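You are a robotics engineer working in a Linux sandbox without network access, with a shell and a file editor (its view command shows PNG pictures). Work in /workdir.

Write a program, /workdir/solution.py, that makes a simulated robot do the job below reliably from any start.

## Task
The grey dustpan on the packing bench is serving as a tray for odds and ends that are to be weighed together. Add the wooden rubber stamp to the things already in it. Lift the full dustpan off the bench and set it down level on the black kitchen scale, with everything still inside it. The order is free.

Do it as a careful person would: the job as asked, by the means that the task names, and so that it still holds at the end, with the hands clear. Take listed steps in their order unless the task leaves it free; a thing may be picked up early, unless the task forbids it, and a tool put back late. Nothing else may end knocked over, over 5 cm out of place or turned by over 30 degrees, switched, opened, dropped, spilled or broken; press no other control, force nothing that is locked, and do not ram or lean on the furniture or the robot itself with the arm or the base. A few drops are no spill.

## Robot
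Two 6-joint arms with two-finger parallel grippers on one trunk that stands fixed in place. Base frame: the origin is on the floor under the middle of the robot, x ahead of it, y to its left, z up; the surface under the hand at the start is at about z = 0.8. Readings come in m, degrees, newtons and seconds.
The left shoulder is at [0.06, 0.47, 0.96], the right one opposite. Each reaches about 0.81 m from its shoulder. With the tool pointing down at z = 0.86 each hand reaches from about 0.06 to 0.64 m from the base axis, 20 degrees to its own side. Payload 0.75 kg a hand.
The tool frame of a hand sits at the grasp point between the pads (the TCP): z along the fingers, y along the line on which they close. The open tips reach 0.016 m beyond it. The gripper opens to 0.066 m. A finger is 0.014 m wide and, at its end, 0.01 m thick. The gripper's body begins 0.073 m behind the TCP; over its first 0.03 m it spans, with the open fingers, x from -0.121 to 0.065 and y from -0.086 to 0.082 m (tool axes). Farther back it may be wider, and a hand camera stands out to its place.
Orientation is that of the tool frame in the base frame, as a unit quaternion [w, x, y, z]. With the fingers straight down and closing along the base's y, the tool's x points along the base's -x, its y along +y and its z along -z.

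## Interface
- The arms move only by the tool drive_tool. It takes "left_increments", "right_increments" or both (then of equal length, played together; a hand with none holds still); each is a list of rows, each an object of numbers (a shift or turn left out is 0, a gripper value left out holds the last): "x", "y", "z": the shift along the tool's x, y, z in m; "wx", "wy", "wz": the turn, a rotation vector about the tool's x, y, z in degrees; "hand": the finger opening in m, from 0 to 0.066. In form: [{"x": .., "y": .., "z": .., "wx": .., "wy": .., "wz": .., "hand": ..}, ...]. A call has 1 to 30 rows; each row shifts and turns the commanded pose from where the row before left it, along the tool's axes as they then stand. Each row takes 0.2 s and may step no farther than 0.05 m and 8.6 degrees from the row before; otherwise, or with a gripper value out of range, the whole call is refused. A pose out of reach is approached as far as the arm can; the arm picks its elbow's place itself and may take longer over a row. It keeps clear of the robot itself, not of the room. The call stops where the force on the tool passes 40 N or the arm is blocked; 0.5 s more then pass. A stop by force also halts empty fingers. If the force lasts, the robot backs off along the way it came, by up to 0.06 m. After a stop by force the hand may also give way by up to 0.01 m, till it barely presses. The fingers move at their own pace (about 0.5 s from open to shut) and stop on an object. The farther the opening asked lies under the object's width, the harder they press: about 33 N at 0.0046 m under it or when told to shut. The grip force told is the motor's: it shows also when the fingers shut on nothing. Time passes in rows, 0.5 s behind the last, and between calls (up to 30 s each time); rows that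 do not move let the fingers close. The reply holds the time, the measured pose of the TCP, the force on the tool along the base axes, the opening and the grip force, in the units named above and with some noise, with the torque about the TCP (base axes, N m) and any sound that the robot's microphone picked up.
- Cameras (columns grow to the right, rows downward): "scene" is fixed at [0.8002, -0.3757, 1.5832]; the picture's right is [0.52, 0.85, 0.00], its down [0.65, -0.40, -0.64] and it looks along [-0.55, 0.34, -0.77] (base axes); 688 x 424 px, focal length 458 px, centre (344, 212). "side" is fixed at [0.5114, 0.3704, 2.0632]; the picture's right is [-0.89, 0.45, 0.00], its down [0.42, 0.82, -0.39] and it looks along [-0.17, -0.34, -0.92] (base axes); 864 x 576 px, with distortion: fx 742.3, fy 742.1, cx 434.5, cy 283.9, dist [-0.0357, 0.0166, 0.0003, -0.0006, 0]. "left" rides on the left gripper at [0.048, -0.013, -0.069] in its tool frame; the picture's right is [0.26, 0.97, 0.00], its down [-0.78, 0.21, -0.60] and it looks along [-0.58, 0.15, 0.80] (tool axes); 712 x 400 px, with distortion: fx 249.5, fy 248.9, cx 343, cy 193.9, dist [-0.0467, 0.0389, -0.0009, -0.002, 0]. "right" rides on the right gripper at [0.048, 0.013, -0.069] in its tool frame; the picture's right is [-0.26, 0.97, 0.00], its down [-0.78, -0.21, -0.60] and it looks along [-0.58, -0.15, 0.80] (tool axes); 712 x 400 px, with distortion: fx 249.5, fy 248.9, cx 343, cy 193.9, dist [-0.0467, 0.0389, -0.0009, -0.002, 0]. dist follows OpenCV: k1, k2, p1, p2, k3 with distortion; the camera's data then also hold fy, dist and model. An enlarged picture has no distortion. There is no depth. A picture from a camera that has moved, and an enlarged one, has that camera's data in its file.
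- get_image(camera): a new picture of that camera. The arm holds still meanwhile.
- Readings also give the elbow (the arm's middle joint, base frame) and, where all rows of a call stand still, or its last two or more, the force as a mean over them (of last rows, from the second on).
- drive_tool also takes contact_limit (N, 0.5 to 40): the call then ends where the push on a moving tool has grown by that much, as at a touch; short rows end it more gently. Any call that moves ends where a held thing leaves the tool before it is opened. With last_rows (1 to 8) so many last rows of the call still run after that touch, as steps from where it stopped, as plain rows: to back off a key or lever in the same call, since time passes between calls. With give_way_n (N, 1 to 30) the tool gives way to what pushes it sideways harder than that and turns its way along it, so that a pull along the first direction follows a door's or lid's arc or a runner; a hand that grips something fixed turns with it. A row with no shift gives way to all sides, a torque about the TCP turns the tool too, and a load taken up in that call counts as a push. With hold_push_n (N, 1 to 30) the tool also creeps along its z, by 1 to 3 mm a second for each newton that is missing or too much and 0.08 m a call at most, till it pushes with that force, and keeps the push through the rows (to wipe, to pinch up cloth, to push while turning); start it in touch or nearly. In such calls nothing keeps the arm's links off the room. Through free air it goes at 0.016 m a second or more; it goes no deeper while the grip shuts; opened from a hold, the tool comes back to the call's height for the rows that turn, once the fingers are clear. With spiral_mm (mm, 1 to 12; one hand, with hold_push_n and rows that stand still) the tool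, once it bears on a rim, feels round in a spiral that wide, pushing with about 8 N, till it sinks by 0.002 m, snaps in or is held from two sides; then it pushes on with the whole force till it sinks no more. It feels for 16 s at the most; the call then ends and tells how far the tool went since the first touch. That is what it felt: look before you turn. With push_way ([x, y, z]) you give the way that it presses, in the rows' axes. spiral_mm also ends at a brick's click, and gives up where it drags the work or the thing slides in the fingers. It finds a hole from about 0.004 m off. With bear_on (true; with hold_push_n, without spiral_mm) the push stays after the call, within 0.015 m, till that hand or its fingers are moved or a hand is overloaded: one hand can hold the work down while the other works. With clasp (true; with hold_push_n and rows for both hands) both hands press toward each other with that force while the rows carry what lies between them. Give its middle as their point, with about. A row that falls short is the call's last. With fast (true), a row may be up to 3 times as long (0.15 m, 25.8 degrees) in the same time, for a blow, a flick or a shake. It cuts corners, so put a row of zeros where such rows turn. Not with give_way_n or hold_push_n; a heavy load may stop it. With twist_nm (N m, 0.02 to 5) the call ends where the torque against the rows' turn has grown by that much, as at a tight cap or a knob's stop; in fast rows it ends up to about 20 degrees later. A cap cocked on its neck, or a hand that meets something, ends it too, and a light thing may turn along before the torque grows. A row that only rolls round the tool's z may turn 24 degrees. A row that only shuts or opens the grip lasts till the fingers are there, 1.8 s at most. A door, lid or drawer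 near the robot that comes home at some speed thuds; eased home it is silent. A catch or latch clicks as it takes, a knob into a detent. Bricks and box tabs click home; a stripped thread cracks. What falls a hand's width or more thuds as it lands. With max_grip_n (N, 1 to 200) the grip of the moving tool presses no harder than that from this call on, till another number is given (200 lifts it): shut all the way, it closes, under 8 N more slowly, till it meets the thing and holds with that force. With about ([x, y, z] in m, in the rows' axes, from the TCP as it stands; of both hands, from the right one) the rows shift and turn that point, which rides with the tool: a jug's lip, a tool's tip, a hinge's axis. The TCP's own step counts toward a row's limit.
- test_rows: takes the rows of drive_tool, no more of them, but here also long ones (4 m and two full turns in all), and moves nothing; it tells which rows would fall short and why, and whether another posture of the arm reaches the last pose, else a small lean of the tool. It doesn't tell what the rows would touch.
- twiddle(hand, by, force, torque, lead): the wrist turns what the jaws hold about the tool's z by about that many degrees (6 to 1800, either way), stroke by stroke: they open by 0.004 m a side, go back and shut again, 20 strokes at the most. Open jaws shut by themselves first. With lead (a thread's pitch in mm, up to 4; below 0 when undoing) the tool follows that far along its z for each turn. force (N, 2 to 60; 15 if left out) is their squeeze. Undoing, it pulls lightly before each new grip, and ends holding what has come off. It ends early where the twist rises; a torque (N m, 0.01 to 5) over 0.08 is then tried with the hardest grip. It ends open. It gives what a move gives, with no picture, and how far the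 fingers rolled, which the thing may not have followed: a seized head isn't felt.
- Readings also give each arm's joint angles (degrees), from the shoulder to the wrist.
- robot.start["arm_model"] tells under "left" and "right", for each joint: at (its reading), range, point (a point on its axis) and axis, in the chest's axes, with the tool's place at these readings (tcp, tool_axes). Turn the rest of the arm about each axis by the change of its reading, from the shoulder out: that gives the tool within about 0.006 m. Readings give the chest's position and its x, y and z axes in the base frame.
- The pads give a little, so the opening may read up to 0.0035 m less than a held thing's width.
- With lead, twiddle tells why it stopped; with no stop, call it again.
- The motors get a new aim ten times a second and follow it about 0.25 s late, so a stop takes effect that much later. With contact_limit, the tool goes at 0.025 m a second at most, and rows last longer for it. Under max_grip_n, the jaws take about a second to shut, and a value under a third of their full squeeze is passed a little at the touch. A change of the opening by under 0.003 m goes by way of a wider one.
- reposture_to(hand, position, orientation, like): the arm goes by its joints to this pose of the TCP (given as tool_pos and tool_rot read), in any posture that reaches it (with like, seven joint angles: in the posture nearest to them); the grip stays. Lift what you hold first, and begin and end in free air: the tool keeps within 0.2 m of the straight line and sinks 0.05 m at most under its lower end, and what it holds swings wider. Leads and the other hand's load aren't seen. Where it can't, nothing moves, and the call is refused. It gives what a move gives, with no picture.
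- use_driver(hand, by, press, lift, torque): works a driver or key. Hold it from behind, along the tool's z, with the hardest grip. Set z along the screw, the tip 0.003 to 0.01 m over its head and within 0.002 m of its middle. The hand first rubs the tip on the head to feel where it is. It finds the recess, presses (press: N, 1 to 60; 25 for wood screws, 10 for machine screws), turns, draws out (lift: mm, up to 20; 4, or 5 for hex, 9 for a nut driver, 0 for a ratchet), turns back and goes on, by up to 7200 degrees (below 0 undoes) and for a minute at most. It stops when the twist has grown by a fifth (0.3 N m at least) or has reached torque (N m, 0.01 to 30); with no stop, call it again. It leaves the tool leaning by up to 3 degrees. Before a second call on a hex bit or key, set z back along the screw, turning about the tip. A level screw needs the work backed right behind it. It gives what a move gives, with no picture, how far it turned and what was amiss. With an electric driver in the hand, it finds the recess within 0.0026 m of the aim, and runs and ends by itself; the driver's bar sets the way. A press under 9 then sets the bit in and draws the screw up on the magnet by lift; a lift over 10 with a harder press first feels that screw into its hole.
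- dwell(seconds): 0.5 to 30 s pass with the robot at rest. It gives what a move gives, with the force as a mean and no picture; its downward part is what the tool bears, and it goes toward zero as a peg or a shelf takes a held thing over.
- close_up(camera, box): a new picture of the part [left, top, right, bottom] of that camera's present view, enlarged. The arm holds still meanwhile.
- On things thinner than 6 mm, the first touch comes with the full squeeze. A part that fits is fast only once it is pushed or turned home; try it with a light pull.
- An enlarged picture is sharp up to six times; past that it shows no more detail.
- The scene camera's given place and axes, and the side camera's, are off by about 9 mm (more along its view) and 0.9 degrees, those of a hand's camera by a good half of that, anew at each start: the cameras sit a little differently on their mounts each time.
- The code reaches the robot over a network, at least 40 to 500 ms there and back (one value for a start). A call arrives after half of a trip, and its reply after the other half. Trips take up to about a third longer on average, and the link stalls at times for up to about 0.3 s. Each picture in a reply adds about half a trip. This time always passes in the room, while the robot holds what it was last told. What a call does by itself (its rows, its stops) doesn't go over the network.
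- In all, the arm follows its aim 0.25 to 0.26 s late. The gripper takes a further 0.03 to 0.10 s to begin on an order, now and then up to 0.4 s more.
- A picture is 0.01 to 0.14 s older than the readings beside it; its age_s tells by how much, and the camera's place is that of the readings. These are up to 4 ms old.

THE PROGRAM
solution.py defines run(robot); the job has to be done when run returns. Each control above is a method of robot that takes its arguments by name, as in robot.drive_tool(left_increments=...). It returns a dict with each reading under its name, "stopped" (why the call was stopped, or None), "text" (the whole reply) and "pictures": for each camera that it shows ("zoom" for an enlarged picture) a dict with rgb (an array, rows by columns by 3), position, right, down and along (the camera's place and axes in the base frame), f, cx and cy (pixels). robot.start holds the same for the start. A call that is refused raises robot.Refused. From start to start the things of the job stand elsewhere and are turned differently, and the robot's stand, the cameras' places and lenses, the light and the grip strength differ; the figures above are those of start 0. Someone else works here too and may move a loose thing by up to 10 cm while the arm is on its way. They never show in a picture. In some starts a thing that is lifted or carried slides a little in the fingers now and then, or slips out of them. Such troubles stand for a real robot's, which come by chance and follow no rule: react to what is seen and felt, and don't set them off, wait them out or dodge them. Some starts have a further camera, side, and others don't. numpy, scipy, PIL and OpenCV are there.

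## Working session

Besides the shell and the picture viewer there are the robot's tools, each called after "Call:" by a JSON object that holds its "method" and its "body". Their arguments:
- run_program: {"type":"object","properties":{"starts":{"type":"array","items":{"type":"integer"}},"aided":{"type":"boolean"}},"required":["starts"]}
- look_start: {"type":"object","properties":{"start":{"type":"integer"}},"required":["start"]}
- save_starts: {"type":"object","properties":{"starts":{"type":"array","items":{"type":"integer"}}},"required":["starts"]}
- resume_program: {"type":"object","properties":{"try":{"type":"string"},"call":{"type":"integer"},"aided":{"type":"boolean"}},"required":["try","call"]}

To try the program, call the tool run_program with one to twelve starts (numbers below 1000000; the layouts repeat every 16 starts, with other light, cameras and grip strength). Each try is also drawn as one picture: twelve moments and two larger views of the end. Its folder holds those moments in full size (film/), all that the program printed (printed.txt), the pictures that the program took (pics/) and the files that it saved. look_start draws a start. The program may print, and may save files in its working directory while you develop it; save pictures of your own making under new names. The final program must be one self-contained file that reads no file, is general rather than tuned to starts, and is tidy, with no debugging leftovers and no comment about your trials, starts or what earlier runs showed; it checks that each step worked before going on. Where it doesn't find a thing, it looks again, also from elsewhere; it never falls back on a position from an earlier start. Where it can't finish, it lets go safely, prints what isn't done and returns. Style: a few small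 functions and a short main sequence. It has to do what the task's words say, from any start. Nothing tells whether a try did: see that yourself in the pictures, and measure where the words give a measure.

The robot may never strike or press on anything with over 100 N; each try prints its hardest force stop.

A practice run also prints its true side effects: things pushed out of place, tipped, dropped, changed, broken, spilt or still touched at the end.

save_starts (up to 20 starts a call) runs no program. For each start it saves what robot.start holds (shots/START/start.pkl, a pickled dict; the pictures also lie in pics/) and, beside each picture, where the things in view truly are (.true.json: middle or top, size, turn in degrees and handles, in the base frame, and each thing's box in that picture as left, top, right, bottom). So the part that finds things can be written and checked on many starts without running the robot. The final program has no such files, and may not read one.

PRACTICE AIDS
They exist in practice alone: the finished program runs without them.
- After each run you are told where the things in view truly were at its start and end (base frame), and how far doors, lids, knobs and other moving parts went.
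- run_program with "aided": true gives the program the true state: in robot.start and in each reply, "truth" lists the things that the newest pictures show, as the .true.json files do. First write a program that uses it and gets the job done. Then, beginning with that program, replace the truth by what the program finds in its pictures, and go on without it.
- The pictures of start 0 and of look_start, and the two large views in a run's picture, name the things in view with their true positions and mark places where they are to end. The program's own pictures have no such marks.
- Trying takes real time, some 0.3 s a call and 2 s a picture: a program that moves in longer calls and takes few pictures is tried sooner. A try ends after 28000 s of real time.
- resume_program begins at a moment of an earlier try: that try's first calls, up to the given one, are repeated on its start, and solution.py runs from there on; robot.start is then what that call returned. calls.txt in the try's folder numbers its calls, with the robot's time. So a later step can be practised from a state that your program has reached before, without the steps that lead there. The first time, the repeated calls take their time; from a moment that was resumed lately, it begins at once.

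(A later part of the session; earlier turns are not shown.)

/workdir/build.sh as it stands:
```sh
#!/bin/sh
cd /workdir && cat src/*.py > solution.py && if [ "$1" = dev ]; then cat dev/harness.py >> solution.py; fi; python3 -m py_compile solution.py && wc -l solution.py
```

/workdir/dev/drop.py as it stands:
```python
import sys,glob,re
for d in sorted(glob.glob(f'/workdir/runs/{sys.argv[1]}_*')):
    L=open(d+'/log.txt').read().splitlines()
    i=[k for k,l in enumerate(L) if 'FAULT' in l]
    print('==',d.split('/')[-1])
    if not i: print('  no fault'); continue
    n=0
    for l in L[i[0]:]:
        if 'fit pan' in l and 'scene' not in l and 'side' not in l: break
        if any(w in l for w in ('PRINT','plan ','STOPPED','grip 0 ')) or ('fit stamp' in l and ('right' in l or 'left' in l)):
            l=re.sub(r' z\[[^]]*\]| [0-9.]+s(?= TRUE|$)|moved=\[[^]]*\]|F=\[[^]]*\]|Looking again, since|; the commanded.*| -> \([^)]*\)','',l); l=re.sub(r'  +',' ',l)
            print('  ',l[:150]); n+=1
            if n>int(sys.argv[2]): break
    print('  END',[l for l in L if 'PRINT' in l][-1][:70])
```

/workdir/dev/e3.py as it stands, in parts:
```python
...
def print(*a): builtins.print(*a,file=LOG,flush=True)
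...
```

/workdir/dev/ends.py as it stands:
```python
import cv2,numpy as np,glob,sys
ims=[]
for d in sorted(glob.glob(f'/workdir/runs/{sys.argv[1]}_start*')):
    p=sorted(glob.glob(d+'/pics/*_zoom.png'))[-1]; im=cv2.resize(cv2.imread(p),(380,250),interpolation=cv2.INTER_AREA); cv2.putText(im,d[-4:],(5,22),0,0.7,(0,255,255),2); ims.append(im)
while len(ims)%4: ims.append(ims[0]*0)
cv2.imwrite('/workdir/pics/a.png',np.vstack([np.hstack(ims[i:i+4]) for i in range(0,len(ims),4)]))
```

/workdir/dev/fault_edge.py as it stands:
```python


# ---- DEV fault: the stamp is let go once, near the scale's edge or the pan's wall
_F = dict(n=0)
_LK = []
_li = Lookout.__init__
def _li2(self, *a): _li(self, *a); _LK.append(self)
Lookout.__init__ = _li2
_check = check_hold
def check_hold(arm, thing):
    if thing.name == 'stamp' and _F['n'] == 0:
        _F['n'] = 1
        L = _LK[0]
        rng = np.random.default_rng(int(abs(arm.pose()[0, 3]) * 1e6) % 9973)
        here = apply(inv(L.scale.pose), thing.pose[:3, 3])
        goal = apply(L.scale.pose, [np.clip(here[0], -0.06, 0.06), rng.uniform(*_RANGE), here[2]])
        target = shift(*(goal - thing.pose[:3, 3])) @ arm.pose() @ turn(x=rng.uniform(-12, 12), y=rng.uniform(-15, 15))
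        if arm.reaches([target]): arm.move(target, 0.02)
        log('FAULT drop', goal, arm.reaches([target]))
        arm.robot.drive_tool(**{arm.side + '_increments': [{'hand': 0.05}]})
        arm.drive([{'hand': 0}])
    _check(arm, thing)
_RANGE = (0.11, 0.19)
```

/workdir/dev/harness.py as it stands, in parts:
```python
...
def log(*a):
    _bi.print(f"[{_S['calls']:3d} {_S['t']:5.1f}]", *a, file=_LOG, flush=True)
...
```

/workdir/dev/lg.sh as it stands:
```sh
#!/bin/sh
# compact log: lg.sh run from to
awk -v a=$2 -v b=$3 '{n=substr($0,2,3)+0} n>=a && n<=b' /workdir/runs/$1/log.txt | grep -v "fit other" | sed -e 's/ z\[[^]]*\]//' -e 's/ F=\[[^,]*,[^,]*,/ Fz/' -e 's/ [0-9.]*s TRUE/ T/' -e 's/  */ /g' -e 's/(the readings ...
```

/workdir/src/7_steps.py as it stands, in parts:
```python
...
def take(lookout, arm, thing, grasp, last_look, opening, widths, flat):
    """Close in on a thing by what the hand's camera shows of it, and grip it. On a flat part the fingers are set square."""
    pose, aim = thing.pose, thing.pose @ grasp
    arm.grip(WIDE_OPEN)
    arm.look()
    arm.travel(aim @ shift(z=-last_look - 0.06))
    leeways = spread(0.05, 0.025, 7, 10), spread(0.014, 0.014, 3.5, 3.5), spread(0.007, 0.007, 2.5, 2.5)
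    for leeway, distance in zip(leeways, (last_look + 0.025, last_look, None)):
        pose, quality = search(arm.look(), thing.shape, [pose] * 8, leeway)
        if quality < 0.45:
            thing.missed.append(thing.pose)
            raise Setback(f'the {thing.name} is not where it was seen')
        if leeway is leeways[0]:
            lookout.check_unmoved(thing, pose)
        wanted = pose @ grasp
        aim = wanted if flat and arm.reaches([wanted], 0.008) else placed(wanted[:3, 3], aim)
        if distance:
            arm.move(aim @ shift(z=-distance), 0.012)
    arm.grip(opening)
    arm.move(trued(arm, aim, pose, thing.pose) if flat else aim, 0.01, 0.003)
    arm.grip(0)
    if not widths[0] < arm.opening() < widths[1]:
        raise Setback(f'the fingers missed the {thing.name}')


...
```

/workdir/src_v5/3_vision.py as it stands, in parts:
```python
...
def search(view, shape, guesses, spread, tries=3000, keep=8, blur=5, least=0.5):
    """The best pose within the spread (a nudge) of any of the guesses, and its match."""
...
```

```bash
cd /workdir; sed -i 's/_RANGE = .*/_RANGE = (0.115, 0.16)/' dev/fault_edge.py; ./build.sh dev; cat dev/fault_edge.py >> solution.py
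```

```text
1107 solution.py
```

Call:
{"method": "run_program", "body": {"starts": [416,417,418,419,422,424,425,426], "aided": true}}

```text
start 416: the program ran to its end; ended at 328 s after 208 calls; force stops 0; side effects: none; picture: runs/040_start416/film.png
truly, at the start (base frame, m): rubber stamp middle [0.363, -0.114, 0.839], turned -146.0 degrees; dustpan top [0.4, 0.137, 0.805], turned 0.0 degrees; dustpan middle [0.362, 0.137, 0.832], turned 0.0 degrees; kitchen scale pan top [0.375, -0.282, 0.824], turned 0.0 degrees; kitchen scale middle [0.375, -0.3, 0.812], turned 0.0 degrees; empty tape core middle [0.4, 0.198, 0.828], turned -90.0 degrees; marker pen middle [0.425, 0.087, 0.813], turned -90.0 degrees; kitchen scale tare button middle [0.453, -0.406, 0.825], slid to -0.0 (shut 0.0, open 0.002); this way up label middle [0.548, -0.153, 0.801], turned -90.0 degrees; packing slip middle [0.56, -0.312, 0.8]; label backing sheet middle [0.585, -0.1, 0.8], turned -90.0 degrees; checked label middle [0.621, -0.153, 0.801], turned -90.0 degrees; fragile label middle [0.548, -0.047, 0.801], turned -90.0 degrees; heavy label middle [0.621, -0.047, 0.801], turned -90.0 degrees; packing slip middle [0.56, -0.475, 0.8]; sponge middle [0.57, 0.34, 0.816]
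truly, at the end (base frame, m): rubber stamp middle [0.398, -0.287, 0.853], turned 88.0 degrees; dustpan top [0.373, -0.26, 0.829], turned 0.0 degrees; dustpan middle [0.335, -0.26, 0.856], turned 0.0 degrees; kitchen scale pan top [0.375, -0.282, 0.824], turned 0.0 degrees; marker pen middle [0.396, -0.307, 0.836], turned -90.0 degrees; kitchen scale tare button middle [0.453, -0.406, 0.825], slid to -0.0 (shut 0.0, open 0.002); kitchen scale middle [0.375, -0.3, 0.812], turned 0.0 degrees; empty tape core middle [0.373, -0.187, 0.852], turned -92.0 degrees
truly, parts that move: kitchen scale tare button slides from 0 (shut) to 2 (open) mm: -0 at the start, -0 to -0 on the way, -0 at the end
Looking again, since the stamp slipped out of the fingers.
Looking again, since the dustpan slid in the fingers.
Done: the dustpan is on the scale, with the stamp and its other things in it.

start 417: the program ran to its end; ended at 266 s after 190 calls; force stops 0; side effects: none; picture: runs/040_start417/film.png
truly, at the start (base frame, m): rubber stamp middle [0.459, -0.114, 0.839], turned 12.0 degrees; dustpan top [0.4, 0.137, 0.805], turned 0.0 degrees; dustpan middle [0.362, 0.137, 0.832], turned 0.0 degrees; kitchen scale pan top [0.375, -0.282, 0.824], turned 0.0 degrees; empty tape core middle [0.4, 0.198, 0.828], turned -90.0 degrees; marker pen middle [0.425, 0.087, 0.813], turned -90.0 degrees; kitchen scale middle [0.375, -0.3, 0.812], turned 0.0 degrees; this way up label middle [0.548, -0.153, 0.801], turned -90.0 degrees; kitchen scale tare button middle [0.453, -0.406, 0.825], slid to -0.0 (shut 0.0, open 0.002); fragile label middle [0.548, -0.047, 0.801], turned -90.0 degrees; packing slip middle [0.56, -0.312, 0.8]; label backing sheet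 middle [0.585, -0.1, 0.8], turned -90.0 degrees; sponge middle [0.57, 0.34, 0.816]; checked label middle [0.621, -0.153, 0.801], turned -90.0 degrees; heavy label middle [0.621, -0.047, 0.801], turned -90.0 degrees; spare tape roll middle [0.705, 0.11, 0.824], turned -90.0 degrees
truly, at the end (base frame, m): rubber stamp middle [0.403, -0.291, 0.85], turned -165.0 degrees; dustpan top [0.374, -0.258, 0.829], turned 0.0 degrees; dustpan middle [0.336, -0.259, 0.856], turned 0.0 degrees; kitchen scale pan top [0.375, -0.282, 0.824], turned 0.0 degrees; marker pen middle [0.388, -0.309, 0.836], turned -91.0 degrees; kitchen scale tare button middle [0.453, -0.406, 0.825], slid to -0.0 (shut 0.0, open 0.002); kitchen scale middle [0.375, -0.3, 0.812], turned 0.0 degrees; empty tape core middle [0.375, -0.197, 0.852], turned -91.0 degrees
truly, parts that move: kitchen scale tare button slides from 0 (shut) to 2 (open) mm: -0 at the start, -0 to -0 on the way, -0 at the end
Looking again, since the stamp slipped out of the fingers.
Looking again, since the right arm was stopped: stopped in row 1 (right hand): the held thing left the tool; the commanded pose is now the measured one.
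Done: the dustpan is on the scale, with the stamp and its other things in it.

start 418: the program ran to its end; ended at 273 s after 177 calls; force stops 0; side effects: none; picture: runs/040_start418/film.png
truly, at the start (base frame, m): rubber stamp middle [0.421, -0.145, 0.839], turned -156.0 degrees; dustpan top [0.45, 0.087, 0.805], turned 0.0 degrees; dustpan middle [0.412, 0.087, 0.832], turned 0.0 degrees; kitchen scale pan top [0.425, -0.332, 0.824], turned 0.0 degrees; empty tape core middle [0.45, 0.147, 0.828], turned -90.0 degrees; marker pen middle [0.475, 0.037, 0.813], turned -90.0 degrees; kitchen scale middle [0.425, -0.35, 0.812], turned 0.0 degrees; kitchen scale tare button middle [0.503, -0.456, 0.825], slid to -0.0 (shut 0.0, open 0.002); fragile label middle [0.598, -0.097, 0.801], turned -90.0 degrees; this way up label middle [0.598, -0.203, 0.801], turned -90.0 degrees
truly, at the end (base frame, m): rubber stamp middle [0.448, -0.363, 0.853], turned -88.0 degrees; dustpan top [0.425, -0.311, 0.829], turned 0.0 degrees; dustpan middle [0.387, -0.312, 0.856], turned 0.0 degrees; kitchen scale pan top [0.425, -0.332, 0.824], turned 0.0 degrees; marker pen middle [0.447, -0.363, 0.836], turned -88.0 degrees; kitchen scale middle [0.425, -0.35, 0.812], turned 0.0 degrees; empty tape core middle [0.424, -0.25, 0.852], turned -89.0 degrees; kitchen scale tare button middle [0.503, -0.456, 0.825], slid to -0.0 (shut 0.0, open 0.002)
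truly, parts that move: kitchen scale tare button slides from 0 (shut) to 2 (open) mm: -0 at the start, -0 to -0 on the way, -0 at the end; top desk pedestal drawer slides from 0 (shut) to 455 (open) mm: 0 at the start, 0 to 0 on the way, 0 at the end
Looking again, since the stamp slipped out of the fingers.
Looking again, since the stamp seems to have been moved.
Looking again, since the right arm was stopped: stopped in row 2 (right hand): the held thing left the tool; the commanded pose is now the measured one.
Done: the dustpan is on the scale, with the stamp and its other things in it.

start 419: the program ran to its end; ended at 261 s after 163 calls; force stops 0; side effects: none; picture: runs/040_start419/film.png
truly, at the start (base frame, m): rubber stamp middle [0.468, -0.102, 0.839], turned 81.0 degrees; dustpan top [0.45, 0.137, 0.805], turned 0.0 degrees; dustpan middle [0.412, 0.137, 0.832], turned 0.0 degrees; kitchen scale pan top [0.425, -0.282, 0.824], turned 0.0 degrees; empty tape core middle [0.45, 0.198, 0.828], turned -90.0 degrees; kitchen scale middle [0.425, -0.3, 0.812], turned 0.0 degrees; marker pen middle [0.475, 0.087, 0.813], turned -90.0 degrees; this way up label middle [0.598, -0.153, 0.801], turned -90.0 degrees; kitchen scale tare button middle [0.503, -0.406, 0.825], slid to -0.0 (shut 0.0, open 0.002); fragile label middle [0.598, -0.047, 0.801], turned -90.0 degrees; label backing sheet middle [0.635, -0.1, 0.8], turned -90.0 degrees; packing slip middle [0.61, -0.312, 0.8]; checked label middle [0.671, -0.153, 0.801], turned -90.0 degrees; heavy label middle [0.671, -0.047, 0.801], turned -90.0 degrees; sponge middle [0.62, 0.34, 0.816]
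truly, at the end (base frame, m): rubber stamp middle [0.405, -0.302, 0.867], turned 94.0 degrees; dustpan top [0.422, -0.258, 0.829], turned 0.0 degrees; dustpan middle [0.384, -0.257, 0.856], turned 0.0 degrees; kitchen scale pan top [0.425, -0.282, 0.824], turned 0.0 degrees; marker pen middle [0.437, -0.308, 0.836], turned -90.0 degrees; kitchen scale middle [0.425, -0.3, 0.812], turned 0.0 degrees; kitchen scale tare button middle [0.503, -0.406, 0.825], slid to -0.0 (shut 0.0, open 0.002); empty tape core middle [0.421, -0.198, 0.852], turned -91.0 degrees
truly, parts that move: kitchen scale tare button slides from 0 (shut) to 2 (open) mm: -0 at the start, -0 to -0 on the way, -0 at the end; top desk pedestal drawer slides from 0 (shut) to 455 (open) mm: 0 at the start, 0 to 0 on the way, 0 at the end
Looking again, since the stamp slipped out of the fingers.
Done: the dustpan is on the scale, with the stamp and its other things in it.

start 422: the program ran to its end; ended at 242 s after 128 calls; force stops 0; side effects: none; picture: runs/040_start422/film.png
truly, at the start (base frame, m): rubber stamp middle [0.396, -0.109, 0.839], turned -75.0 degrees; dustpan top [0.4, 0.137, 0.805], turned 0.0 degrees; dustpan middle [0.362, 0.137, 0.832], turned 0.0 degrees; kitchen scale pan top [0.375, -0.282, 0.824], turned 0.0 degrees; kitchen scale middle [0.375, -0.3, 0.812], turned 0.0 degrees; marker pen middle [0.425, 0.087, 0.813], turned -90.0 degrees; empty tape core middle [0.4, 0.197, 0.828], turned -90.0 degrees; kitchen scale tare button middle [0.453, -0.406, 0.825], slid to -0.0 (shut 0.0, open 0.002); this way up label middle [0.548, -0.153, 0.801], turned -90.0 degrees; fragile label middle [0.548, -0.047, 0.801], turned -90.0 degrees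; packing slip middle [0.56, -0.312, 0.8]; label backing sheet middle [0.585, -0.1, 0.8], turned -90.0 degrees; checked label middle [0.621, -0.153, 0.801], turned -90.0 degrees; heavy label middle [0.621, -0.047, 0.801], turned -90.0 degrees
truly, at the end (base frame, m): rubber stamp middle [0.358, -0.286, 0.843], turned -11.0 degrees; dustpan top [0.376, -0.258, 0.829], turned -1.0 degrees; dustpan middle [0.338, -0.257, 0.856], turned -1.0 degrees; kitchen scale pan top [0.375, -0.282, 0.824], turned 0.0 degrees; marker pen middle [0.404, -0.308, 0.837], turned -99.0 degrees; kitchen scale tare button middle [0.453, -0.406, 0.825], slid to -0.0 (shut 0.0, open 0.002); kitchen scale middle [0.375, -0.3, 0.812], turned 0.0 degrees; empty tape core middle [0.376, -0.196, 0.852], turned -91.0 degrees
truly, parts that move: kitchen scale tare button slides from 0 (shut) to 2 (open) mm: -0 at the start, -0 to -0 on the way, -0 at the end; top desk pedestal drawer slides from 0 (shut) to 455 (open) mm: 0 at the start, 0 to 0 on the way, 0 at the end
Looking again, since the stamp slipped out of the fingers.
Done: the dustpan is on the scale, with the stamp and its other things in it.

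start 424: the program ran to its end; ended at 311 s after 196 calls; force stops 0; side effects: none; picture: runs/040_start424/film.png
truly, at the start (base frame, m): rubber stamp middle [0.476, -0.095, 0.839], turned -12.0 degrees; dustpan top [0.4, 0.137, 0.805], turned 0.0 degrees; dustpan middle [0.362, 0.137, 0.832], turned 0.0 degrees; kitchen scale pan top [0.375, -0.282, 0.824], turned 0.0 degrees; kitchen scale middle [0.375, -0.3, 0.812], turned 0.0 degrees; this way up label middle [0.548, -0.153, 0.801], turned -90.0 degrees; kitchen scale tare button middle [0.453, -0.406, 0.825], slid to -0.0 (shut 0.0, open 0.002); marker pen middle [0.425, 0.087, 0.813], turned -90.0 degrees; empty tape core middle [0.4, 0.197, 0.828], turned -90.0 degrees; packing slip middle [0.56, -0.312, 0.8]; fragile label middle [0.548, -0.047, 0.801], turned -90.0 degrees; label backing sheet middle [0.585, -0.1, 0.8], turned -90.0 degrees; checked label middle [0.621, -0.153, 0.801], turned -90.0 degrees; heavy label middle [0.621, -0.047, 0.801], turned -90.0 degrees; packing slip middle [0.56, -0.475, 0.8]
truly, at the end (base frame, m): rubber stamp middle [0.356, -0.283, 0.843], turned -180.0 degrees; dustpan top [0.377, -0.254, 0.829], turned 1.0 degrees; dustpan middle [0.339, -0.255, 0.856], turned 1.0 degrees; kitchen scale pan top [0.375, -0.282, 0.824], turned 0.0 degrees; kitchen scale tare button middle [0.453, -0.406, 0.825], slid to -0.0 (shut 0.0, open 0.002); marker pen middle [0.41, -0.304, 0.837], turned -104.0 degrees; kitchen scale middle [0.375, -0.3, 0.812], turned 0.0 degrees; empty tape core middle [0.375, -0.194, 0.852], turned -89.0 degrees
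truly, parts that move: kitchen scale tare button slides from 0 (shut) to 2 (open) mm: -0 at the start, -0 to -0 on the way, -0 at the end; top desk pedestal drawer slides from 0 (shut) to 455 (open) mm: 0 at the start, 0 to 0 on the way, 0 at the end
Looking again, since the right arm was stopped: stopped in row 3 (right hand): the held thing left the tool; the commanded pose is now the measured one.
Looking again, since the stamp is not where it was seen.
Looking again, since the stamp is not where it was seen.
Looking again, since the stamp slipped out of the fingers.
Done: the dustpan is on the scale, with the stamp and its other things in it.

start 425: the program ran to its end; ended at 324 s after 192 calls; force stops 0; side effects: none; picture: runs/040_start425/film.png
truly, at the start (base frame, m): rubber stamp middle [0.459, -0.071, 0.839], turned -13.0 degrees; dustpan top [0.45, 0.137, 0.805], turned 0.0 degrees; dustpan middle [0.412, 0.137, 0.832], turned 0.0 degrees; kitchen scale pan top [0.425, -0.282, 0.824], turned 0.0 degrees; empty tape core middle [0.45, 0.198, 0.828], turned -90.0 degrees; marker pen middle [0.475, 0.087, 0.813], turned -90.0 degrees; kitchen scale middle [0.425, -0.3, 0.812], turned 0.0 degrees; fragile label middle [0.598, -0.047, 0.801], turned -90.0 degrees; sponge middle [0.62, 0.34, 0.816]; kitchen scale tare button middle [0.503, -0.406, 0.825], slid to -0.0 (shut 0.0, open 0.002); label backing sheet middle [0.635, -0.1, 0.8], turned -90.0 degrees; heavy label middle [0.671, -0.047, 0.801], turned -90.0 degrees
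truly, at the end (base frame, m): rubber stamp middle [0.398, -0.291, 0.866], turned -96.0 degrees; dustpan top [0.425, -0.259, 0.829], turned 0.0 degrees; dustpan middle [0.387, -0.259, 0.856], turned 0.0 degrees; kitchen scale pan top [0.425, -0.282, 0.824], turned 0.0 degrees; marker pen middle [0.44, -0.31, 0.836], turned -91.0 degrees; kitchen scale middle [0.425, -0.3, 0.812], turned 0.0 degrees; kitchen scale tare button middle [0.503, -0.406, 0.825], slid to -0.0 (shut 0.0, open 0.002); empty tape core middle [0.425, -0.199, 0.852], turned -91.0 degrees
truly, parts that move: kitchen scale tare button slides from 0 (shut) to 2 (open) mm: -0 at the start, -0 to -0 on the way, -0 at the end; top desk pedestal drawer slides from 0 (shut) to 455 (open) mm: 0 at the start, 0 to 0 on the way, 0 at the end
Looking again, since the left arm was stopped: stopped in row 5 (left hand): the held thing left the tool; the commanded pose is now the measured one.
Looking again, since the stamp slipped out of the fingers.
Done: the dustpan is on the scale, with the stamp and its other things in it.

start 426: the program ran to its end; ended at 221 s after 132 calls; force stops 0; side effects: none; picture: runs/040_start426/film.png
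truly, at the start (base frame, m): rubber stamp middle [0.472, -0.15, 0.839], turned 140.0 degrees; dustpan top [0.4, 0.087, 0.805], turned 0.0 degrees; dustpan middle [0.362, 0.087, 0.832], turned 0.0 degrees; kitchen scale pan top [0.375, -0.332, 0.824], turned 0.0 degrees; empty tape core middle [0.4, 0.148, 0.828], turned -90.0 degrees; marker pen middle [0.425, 0.037, 0.813], turned -90.0 degrees; kitchen scale middle [0.375, -0.35, 0.812], turned 0.0 degrees; this way up label middle [0.548, -0.203, 0.801], turned -90.0 degrees; fragile label middle [0.548, -0.097, 0.801], turned -90.0 degrees; kitchen scale tare button middle [0.453, -0.456, 0.825], slid to -0.0 (shut 0.0, open 0.002); sponge middle [0.57, 0.29, 0.816]; label backing sheet middle [0.585, -0.15, 0.8], turned -90.0 degrees; packing slip middle [0.56, -0.362, 0.8]; checked label middle [0.621, -0.203, 0.801], turned -90.0 degrees; heavy label middle [0.621, -0.097, 0.801], turned -90.0 degrees; spare tape roll middle [0.705, 0.06, 0.824], turned -90.0 degrees
truly, at the end (base frame, m): rubber stamp middle [0.362, -0.349, 0.867], turned 101.0 degrees; dustpan top [0.379, -0.305, 0.829], turned -1.0 degrees; dustpan middle [0.341, -0.304, 0.856], turned -1.0 degrees; kitchen scale pan top [0.375, -0.332, 0.824], turned 0.0 degrees; marker pen middle [0.402, -0.355, 0.837], turned -91.0 degrees; kitchen scale middle [0.375, -0.35, 0.812], turned 0.0 degrees; kitchen scale tare button middle [0.453, -0.456, 0.825], slid to -0.0 (shut 0.0, open 0.002); empty tape core middle [0.379, -0.245, 0.852], turned -91.0 degrees
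truly, parts that move: kitchen scale tare button slides from 0 (shut) to 2 (open) mm: -0 at the start, -0 to -0 on the way, -0 at the end
Looking again, since the stamp slipped out of the fingers.
Done: the dustpan is on the scale, with the stamp and its other things in it.
```

```bash
cd /workdir; python3 dev/drop.py 040 8 | grep -v "d\[ *-\?[0-9] \+-\?[0-9] " | cut -c1-130; python3 dev/ends.py 040; dev/lg.sh 040_start424 26 64 150 | grep "stamp\|STOP\|plan"
```

```text
== 040_start416
   [ 31 50.2] PRINT the stamp slipped out of the fingers.
   [ 41 59.2] plan left tool (413 -32 823 | -19.6 -19.6 -88.4) place (416 107 820 | 67.5 -72.0 -72.0)
   [ 46 77.1] fit stamp left q=0.68 (391 -24 798 | 9.9 -122.0 -123.5) d[-22 8 -19 1 0 -2] TRUE yaw 11.0 tilt 89 h[0.393, -0.028, 0
   [ 60 94.7] left grip 0 w=0.0293 g=30.4 
   [ 85 131.3] plan left tool (338 171 828 | -11.7 -11.8 -89.2) place (397 3 800 | 0.0 0.0 -0.2)
  END [208 305.2] PRINT Done: the dustpan is on the scale, with the stamp an
== 040_start417
   [ 33 45.9] PRINT the stamp slipped out of the fingers.
   [ 42 51.7] plan left tool (475 -23 823 | -13.1 -22.7 -59.0) place (426 104 820 | -11.1 104.6 8.5)
   [ 47 68.1] fit stamp left q=0.63 (490 -26 809 | -85.6 84.1 53.3) d[15 -3 -7 -8 -3 1] TRUE yaw -92.0 tilt 108 h[0.484, -0.018, 0
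   [ 55 77.8] left grip 0 w=0.0298 g=33.3 
   [ 74 108.4] plan left tool (311 177 828 | -11.9 -11.7 -90.7) place (365 -4 800 | 0.0 0.0 -0.6)
  END [190 263.8] PRINT Done: the dustpan is on the scale, with the stamp an
== 040_start418
   [ 31 48.1] PRINT the stamp slipped out of the fingers.
   [ 40 54.1] plan right tool (319 -145 823 | 0.0 -30.0 0.0) place (436 31 824 | 74.3 -60.8 -60.8)
   [ 46 71.3] fit stamp right q=0.66 (386 -108 817 | 54.6 -96.3 -91.2) d[68 37 -4 -1 -5 1] TRUE yaw -122.0 tilt 89 h[0.373, -0.125
   [ 47 71.3] PRINT the stamp seems to have been moved.
   [ 55 79.0] plan right tool (379 -117 823 | -3.3 -24.9 -14.8) place (436 31 820 | 74.9 -59.7 -59.7)
   [ 60 96.5] fit stamp right q=0.65 (403 -107 813 | 55.9 -96.7 -89.5) d[24 10 -3 -1 -6 0] TRUE yaw -122.0 tilt 89 h[0.39, -0.116,
   [ 70 110.0] right grip 0 w=0.0288 g=33.1 
  END [177 269.5] PRINT Done: the dustpan is on the scale, with the stamp an
== 040_start419
   [ 29 46.8] PRINT the stamp slipped out of the fingers.
   [ 39 55.8] plan left tool (475 -85 861 | -17.7 -42.6 -42.6) place (436 124 865 | 0.0 0.0 95.2)
   [ 44 75.1] fit stamp left q=0.65 (485 -98 852 | 3.0 0.5 84.6) d[ 10 -12 -9 2 2 5] TRUE yaw 81.0 tilt 0 h[0.471, -0.099, 0.861]
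   [ 52 88.0] left grip 0 w=0.0294 g=32.5 
   [ 78 125.5] plan left tool (373 196 828 | -11.8 -11.8 -89.5) place (428 12 800 | 0.0 0.0 0.0)
  END [163 257.1] PRINT Done: the dustpan is on the scale, with the stamp an
== 040_start422
   [ 31 57.8] PRINT the stamp slipped out of the fingers.
   [ 40 64.7] plan right tool (482 -173 840 | -0.0 -40.0 -0.0) place (381 126 840 | 9.0 123.0 123.0)
   [ 53 100.6] right grip 0 w=0.0296 g=20.2 
   [ 74 140.5] plan right tool (306 75 828 | 19.4 -19.7 87.6) place (375 -267 824 | 0.0 0.0 -0.0)
  END [128 236.1] PRINT Done: the dustpan is on the scale, with the stamp an
== 040_start424
   [ 96 155.4] PRINT the stamp slipped out of the fingers.
   [106 162.6] plan right tool (440 -208 840 | 5.2 -39.8 14.4) place (376 129 840 | 8.7 123.1 123.1)
   [119 192.7] right grip 0 w=0.0294 g=24.0 
   [140 226.9] plan right tool (295 75 828 | 19.7 -19.5 89.0) place (370 -262 824 | 0.0 0.0 0.1)
  END [196 306.4] PRINT Done: the dustpan is on the scale, with the stamp an
== 040_start425
   [ 56 98.9] PRINT the stamp slipped out of the fingers.
   [ 66 107.7] plan left tool (426 -49 861 | -18.3 -31.7 -58.1) place (397 131 865 | -0.0 -0.0 -90.3)
   [ 71 127.2] fit stamp left q=0.66 (461 -79 860 | 3.4 2.3 -19.4) d[ 35 -29 -1 4 2 -4] TRUE yaw -18.0 tilt 0 h[0.457, -0.07, 0.86
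   [ 80 140.9] left grip 0 w=0.0297 g=31.6 
   [100 174.0] plan left tool (334 206 828 | -11.7 -11.8 -89.0) place (394 14 800 | 0.0 0.0 0.3)
  END [192 320.3] PRINT Done: the dustpan is on the scale, with the stamp an
== 040_start426
   [ 32 54.0] PRINT the stamp slipped out of the fingers.
   [ 41 60.9] plan right tool (420 -169 861 | 16.3 -21.3 73.7) place (384 39 865 | 0.0 0.0 100.5)
   [ 46 79.7] fit stamp right q=0.69 (423 -148 854 | 0.0 2.9 127.8) d[ 3 20 -7 -2 1 -3] TRUE yaw 132.0 tilt 0 h[0.418, -0.161, 0.8
   [ 54 92.9] right grip 0 w=0.0300 g=21.4 
   [ 76 128.3] plan right tool (322 45 828 | 19.6 -19.6 88.5) place (379 -313 824 | 0.0 0.0 -0.1)
  END [132 215.3] PRINT Done: the dustpan is on the scale, with the stamp an
[ 27 41.8] fit stamp side q=0.50 (478 -92 830 | -1.2 1.1 -11.6) d[ 2 1 -6 0 1 0] T yaw -12.0 tilt 0 h[0.476, -0.095, 0.861]
[ 27 41.8] fit stamp side q=0.48 (476 -93 836 | -0.6 0.5 -11.6) d[ 0 0 -1 0 0 0] T yaw -12.0 tilt 0 h[0.476, -0.095, 0.861]
[ 29 46.5] STOPPED stopped in row 3 (right hand): the held thing left the tool
[ 37 53.8] fit stamp side q=0.48 (613 -38 857 | -1.5 2.6 89.3) T yaw -176.0 tilt 109 h[0.593, -0.082, 0.816]
[ 37 53.8] fit stamp side q=0.41 (621 -31 825 | 7.4 115.3 131.1) T yaw -176.0 tilt 109 h[0.593, -0.082, 0.816]
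[ 37 53.8] fit stamp side q=0.66 (591 -83 809 | 0.7 107.4 1.7) T yaw -176.0 tilt 109 h[0.593, -0.082, 0.816]
[ 37 53.8] fit stamp side q=0.00 None T yaw -176.0 tilt 109 h[0.593, -0.082, 0.816]
[ 38 53.8] fit stamp side q=0.60 (601 -77 779 | 2.0 105.6 2.1) d[ 5 2 -13 3 0 -1] T yaw -176.0 tilt 109 h[0.593, -0.082, 0.816]
[ 38 53.8] fit stamp side q=0.56 (597 -80 790 | -3.2 106.5 1.7) d[ 2 0 -2 0 1 3] T yaw -176.0 tilt 109 h[0.593, -0.082, 0.816]
[ 39 53.8] plan right tool (590 -85 823 | 5.9 -44.7 14.2) -> (329 -84 823 | 5.9 -44.7 14.2) place (329 -84 816 | -2.8 105.0 2.2) 0.4s
[ 44 71.6] fit stamp right q=0.70 (598 -83 815 | 0.0 107.4 5.0) d[ 8 2 -2 3 3 0] T yaw -176.0 tilt 109 h[0.593, -0.082, 0.816]
[ 45 71.6] fit stamp side q=0.48 (600 -78 781 | 0.6 106.2 -0.3) d[ 3 2 -11 1 1 -4] T yaw -176.0 tilt 109 h[0.593, -0.082, 0.816]
[ 45 71.6] fit stamp side q=0.48 (597 -80 791 | -0.1 106.4 -0.9) d[ 0 0 -1 0 1 -3] T yaw -176.0 tilt 109 h[0.593, -0.082, 0.816]
[ 47 75.3] fit stamp right q=0.58 (597 -83 816 | 0.0 107.3 5.0) d[-1 0 1 0 0 0] T yaw -176.0 tilt 109 h[0.593, -0.082, 0.816]
[ 49 77.4] fit stamp right q=0.40 (595 -84 817 | -0.2 107.2 4.2) d[-2 -1 1 -1 0 0] T yaw -176.0 tilt 109 h[0.593, -0.082, 0.816]
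[ 49 77.4] PRINT Looking again, since the stamp is not where it was seen.
[ 55 84.6] fit stamp side q=0.48 (612 -39 858 | -1.8 2.7 89.6) T yaw -176.0 tilt 109 h[0.593, -0.082, 0.816]
[ 55 84.6] fit stamp side q=0.37 (588 -84 816 | 87.8 -2.0 -4.2) T yaw -176.0 tilt 109 h[0.593, -0.082, 0.816]
[ 55 84.6] fit stamp side q=0.66 (591 -83 808 | 0.8 107.2 1.9) T yaw -176.0 tilt 109 h[0.593, -0.082, 0.816]
[ 55 84.6] fit stamp side q=0.00 None T yaw -176.0 tilt 109 h[0.593, -0.082, 0.816]
[ 56 84.6] fit stamp side q=0.60 (602 -77 776 | 2.1 105.6 1.9) d[ 6 3 -16 3 0 -1] T yaw -176.0 tilt 109 h[0.593, -0.082, 0.816]
[ 56 84.6] fit stamp side q=0.51 (597 -80 791 | -0.2 106.2 -0.9) d[ 1 0 -1 0 1 -1] T yaw -176.0 tilt 109 h[0.593, -0.082, 0.816]
[ 57 84.6] plan right tool (590 -85 823 | 5.9 -44.7 14.2) -> (329 -84 823 | 5.9 -44.7 14.2) place (329 -84 816 | 0.4 105.0 -0.3) 0.5s
[ 62 101.8] fit stamp right q=0.71 (597 -83 813 | 0.2 109.2 4.9) d[ 7 2 -3 3 4 3] T yaw -176.0 tilt 109 h[0.593, -0.082, 0.816]
[ 63 101.8] fit stamp side q=0.50 (599 -79 784 | -0.1 106.3 -1.0) d[ 2 1 -7 0 1 0] T yaw -176.0 tilt 109 h[0.593, -0.082, 0.816]
[ 63 101.8] fit stamp side q=0.50 (597 -80 791 | -0.3 106.4 -1.0) d[ 0 0 -1 0 1 0] T yaw -176.0 tilt 109 h[0.593, -0.082, 0.816]
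```

View /workdir/pics/a.png

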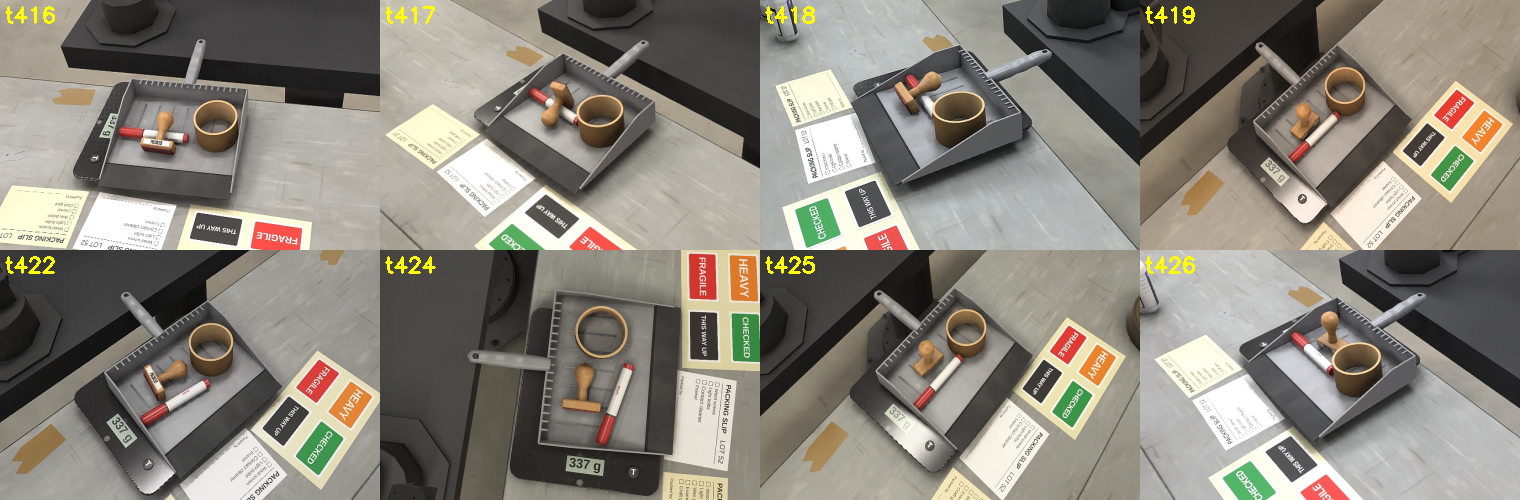

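```bash
cd /workdir; grep "fit stamp" runs/040_start418/log.txt | sed -e 's/fit stamp \([a-z]*\).*TRUE/\1/' -e 's/ z\[[^]]*\]//' | uniq | sed -n 6,18p; dev/lg.sh 040_start418 31 47 140 | grep "move\|grip"; python3 - <<'E'
import glob,re,numpy as np
# match of the three hand looks, over all dev runs
Q={}
for d in glob.glob('/workdir/runs/0[2-4]*/log.txt'):
    prev=None;k=0
    for l in open(d):
        if 'plan ' in l: k=0
        m=re.search(r'fit (stamp|pan) (left|right) q=([0-9.]+).* d\[',l)
        if m: Q.setdefault((m[1],k),[]).append(float(m[3])); k+=1
for k in sorted(Q): print(k,len(Q[k]),np.sort(Q[k])[:12])
E
```

```text
[ 21  34.0]   right yaw -156.0 tilt 0 h[0.421, -0.145, 0.861]
[ 25  39.1]   scene yaw -156.0 tilt 1 h[0.423, -0.146, 0.861]
[ 38  54.1]   scene yaw -123.0 tilt 89 h[0.327, -0.15, 0.816]
[ 39  54.1]   scene yaw -123.0 tilt 89 h[0.327, -0.15, 0.816]
[ 46  71.3]   right yaw -122.0 tilt 89 h[0.373, -0.125, 0.816]
[ 47  71.3]   scene yaw -122.0 tilt 89 h[0.39, -0.116, 0.816]
[ 53  79.0]   scene yaw -122.0 tilt 89 h[0.39, -0.116, 0.816]
[ 54  79.0]   scene yaw -122.0 tilt 89 h[0.39, -0.116, 0.816]
[ 60  96.5]   right yaw -122.0 tilt 89 h[0.39, -0.116, 0.816]
[ 61  96.5]   scene yaw -122.0 tilt 89 h[0.39, -0.116, 0.816]
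[ 64 101.7]   right yaw -122.0 tilt 89 h[0.39, -0.116, 0.816]
[ 67 105.2]   right yaw -122.0 tilt 89 h[0.39, -0.116, 0.816]
[ 71 110.0]   scene yaw -121.0 tilt 89 h[0.39, -0.117, 0.816]
[ 32 49.3] right grip 0.025 moved=[-0.4 0. -0.1 -0.1 0.1 0.5] w=0.0248 g=0.1 Fz 0.0]
[ 34 54.1] right move (240 -470 1130 | 0.0 -30.0 0.0) n=1 miss=[-3.9 0.6 -0.3 1.7 -0.5 0.1] w=0.0248 g=0.0 Fz -9.4]
[ 41 63.8] right grip 0.066 moved=[-1.1 -0.5 3. 0.2 -0.4 -0.3] w=0.0659 g=0.1 Fz 1.4]
[ 45 71.3] right move (274 -145 901 | 0.0 -30.0 0.0) n=2 miss=[ 0.1 1.6 -1.6 -0. -0. 0.1] w=0.0659 g=0.0 Fz 4.8]
[ 47 71.3] PRINT Looking again, since the stamp seems to have been moved.
('pan', 0) 166 [0.5  0.51 0.53 0.55 0.55 0.6  0.61 0.62 0.63 0.63 0.63 0.63]
('pan', 1) 158 [0.58 0.61 0.62 0.62 0.63 0.63 0.64 0.64 0.64 0.64 0.64 0.64]
('pan', 2) 158 [0.58 0.58 0.6  0.6  0.6  0.6  0.6  0.6  0.61 0.61 0.61 0.62]
('stamp', 0) 160 [0.03 0.28 0.28 0.28 0.31 0.31 0.31 0.31 0.32 0.32 0.32 0.32]
('stamp', 1) 117 [0.01 0.49 0.49 0.5  0.5  0.5  0.5  0.5  0.51 0.52 0.52 0.56]
('stamp', 2) 113 [0.4  0.4  0.41 0.45 0.46 0.47 0.49 0.51 0.54 0.55 0.56 0.56]
('stamp', 3) 3 [0.39 0.4  0.51]
('stamp', 4) 2 [0.4  0.41]
('stamp', 5) 1 [0.48]
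('stamp', 6) 1 [0.4]
```

```bash
cd /workdir; python3 - <<'E'
p='src/7_steps.py'; s=open(p).read()
s=s.replace('''    for leeway, distance in zip(leeways, (last_look + 0.025, last_look, None)):''','''    for leeway, needed, distance in zip(leeways, (0.45, 0.4, 0.3), (last_look + 0.025, last_look, None)):''')
s=s.replace('''        if quality < 0.45:
            thing.missed''','''        if quality < needed:
            thing.missed''')
open(p,'w').write(s)
E
./build.sh; cp solution.py solution_clean_v6.py; rm -rf src_v6; cp -r src src_v6; diff solution_clean_v5.py solution.py | grep -c '^[<>]'; awk 'length>135' solution.py | wc -l; python3 -m pyflakes solution.py 2>/dev/null
```

```text
1013 solution.py
61
1
```

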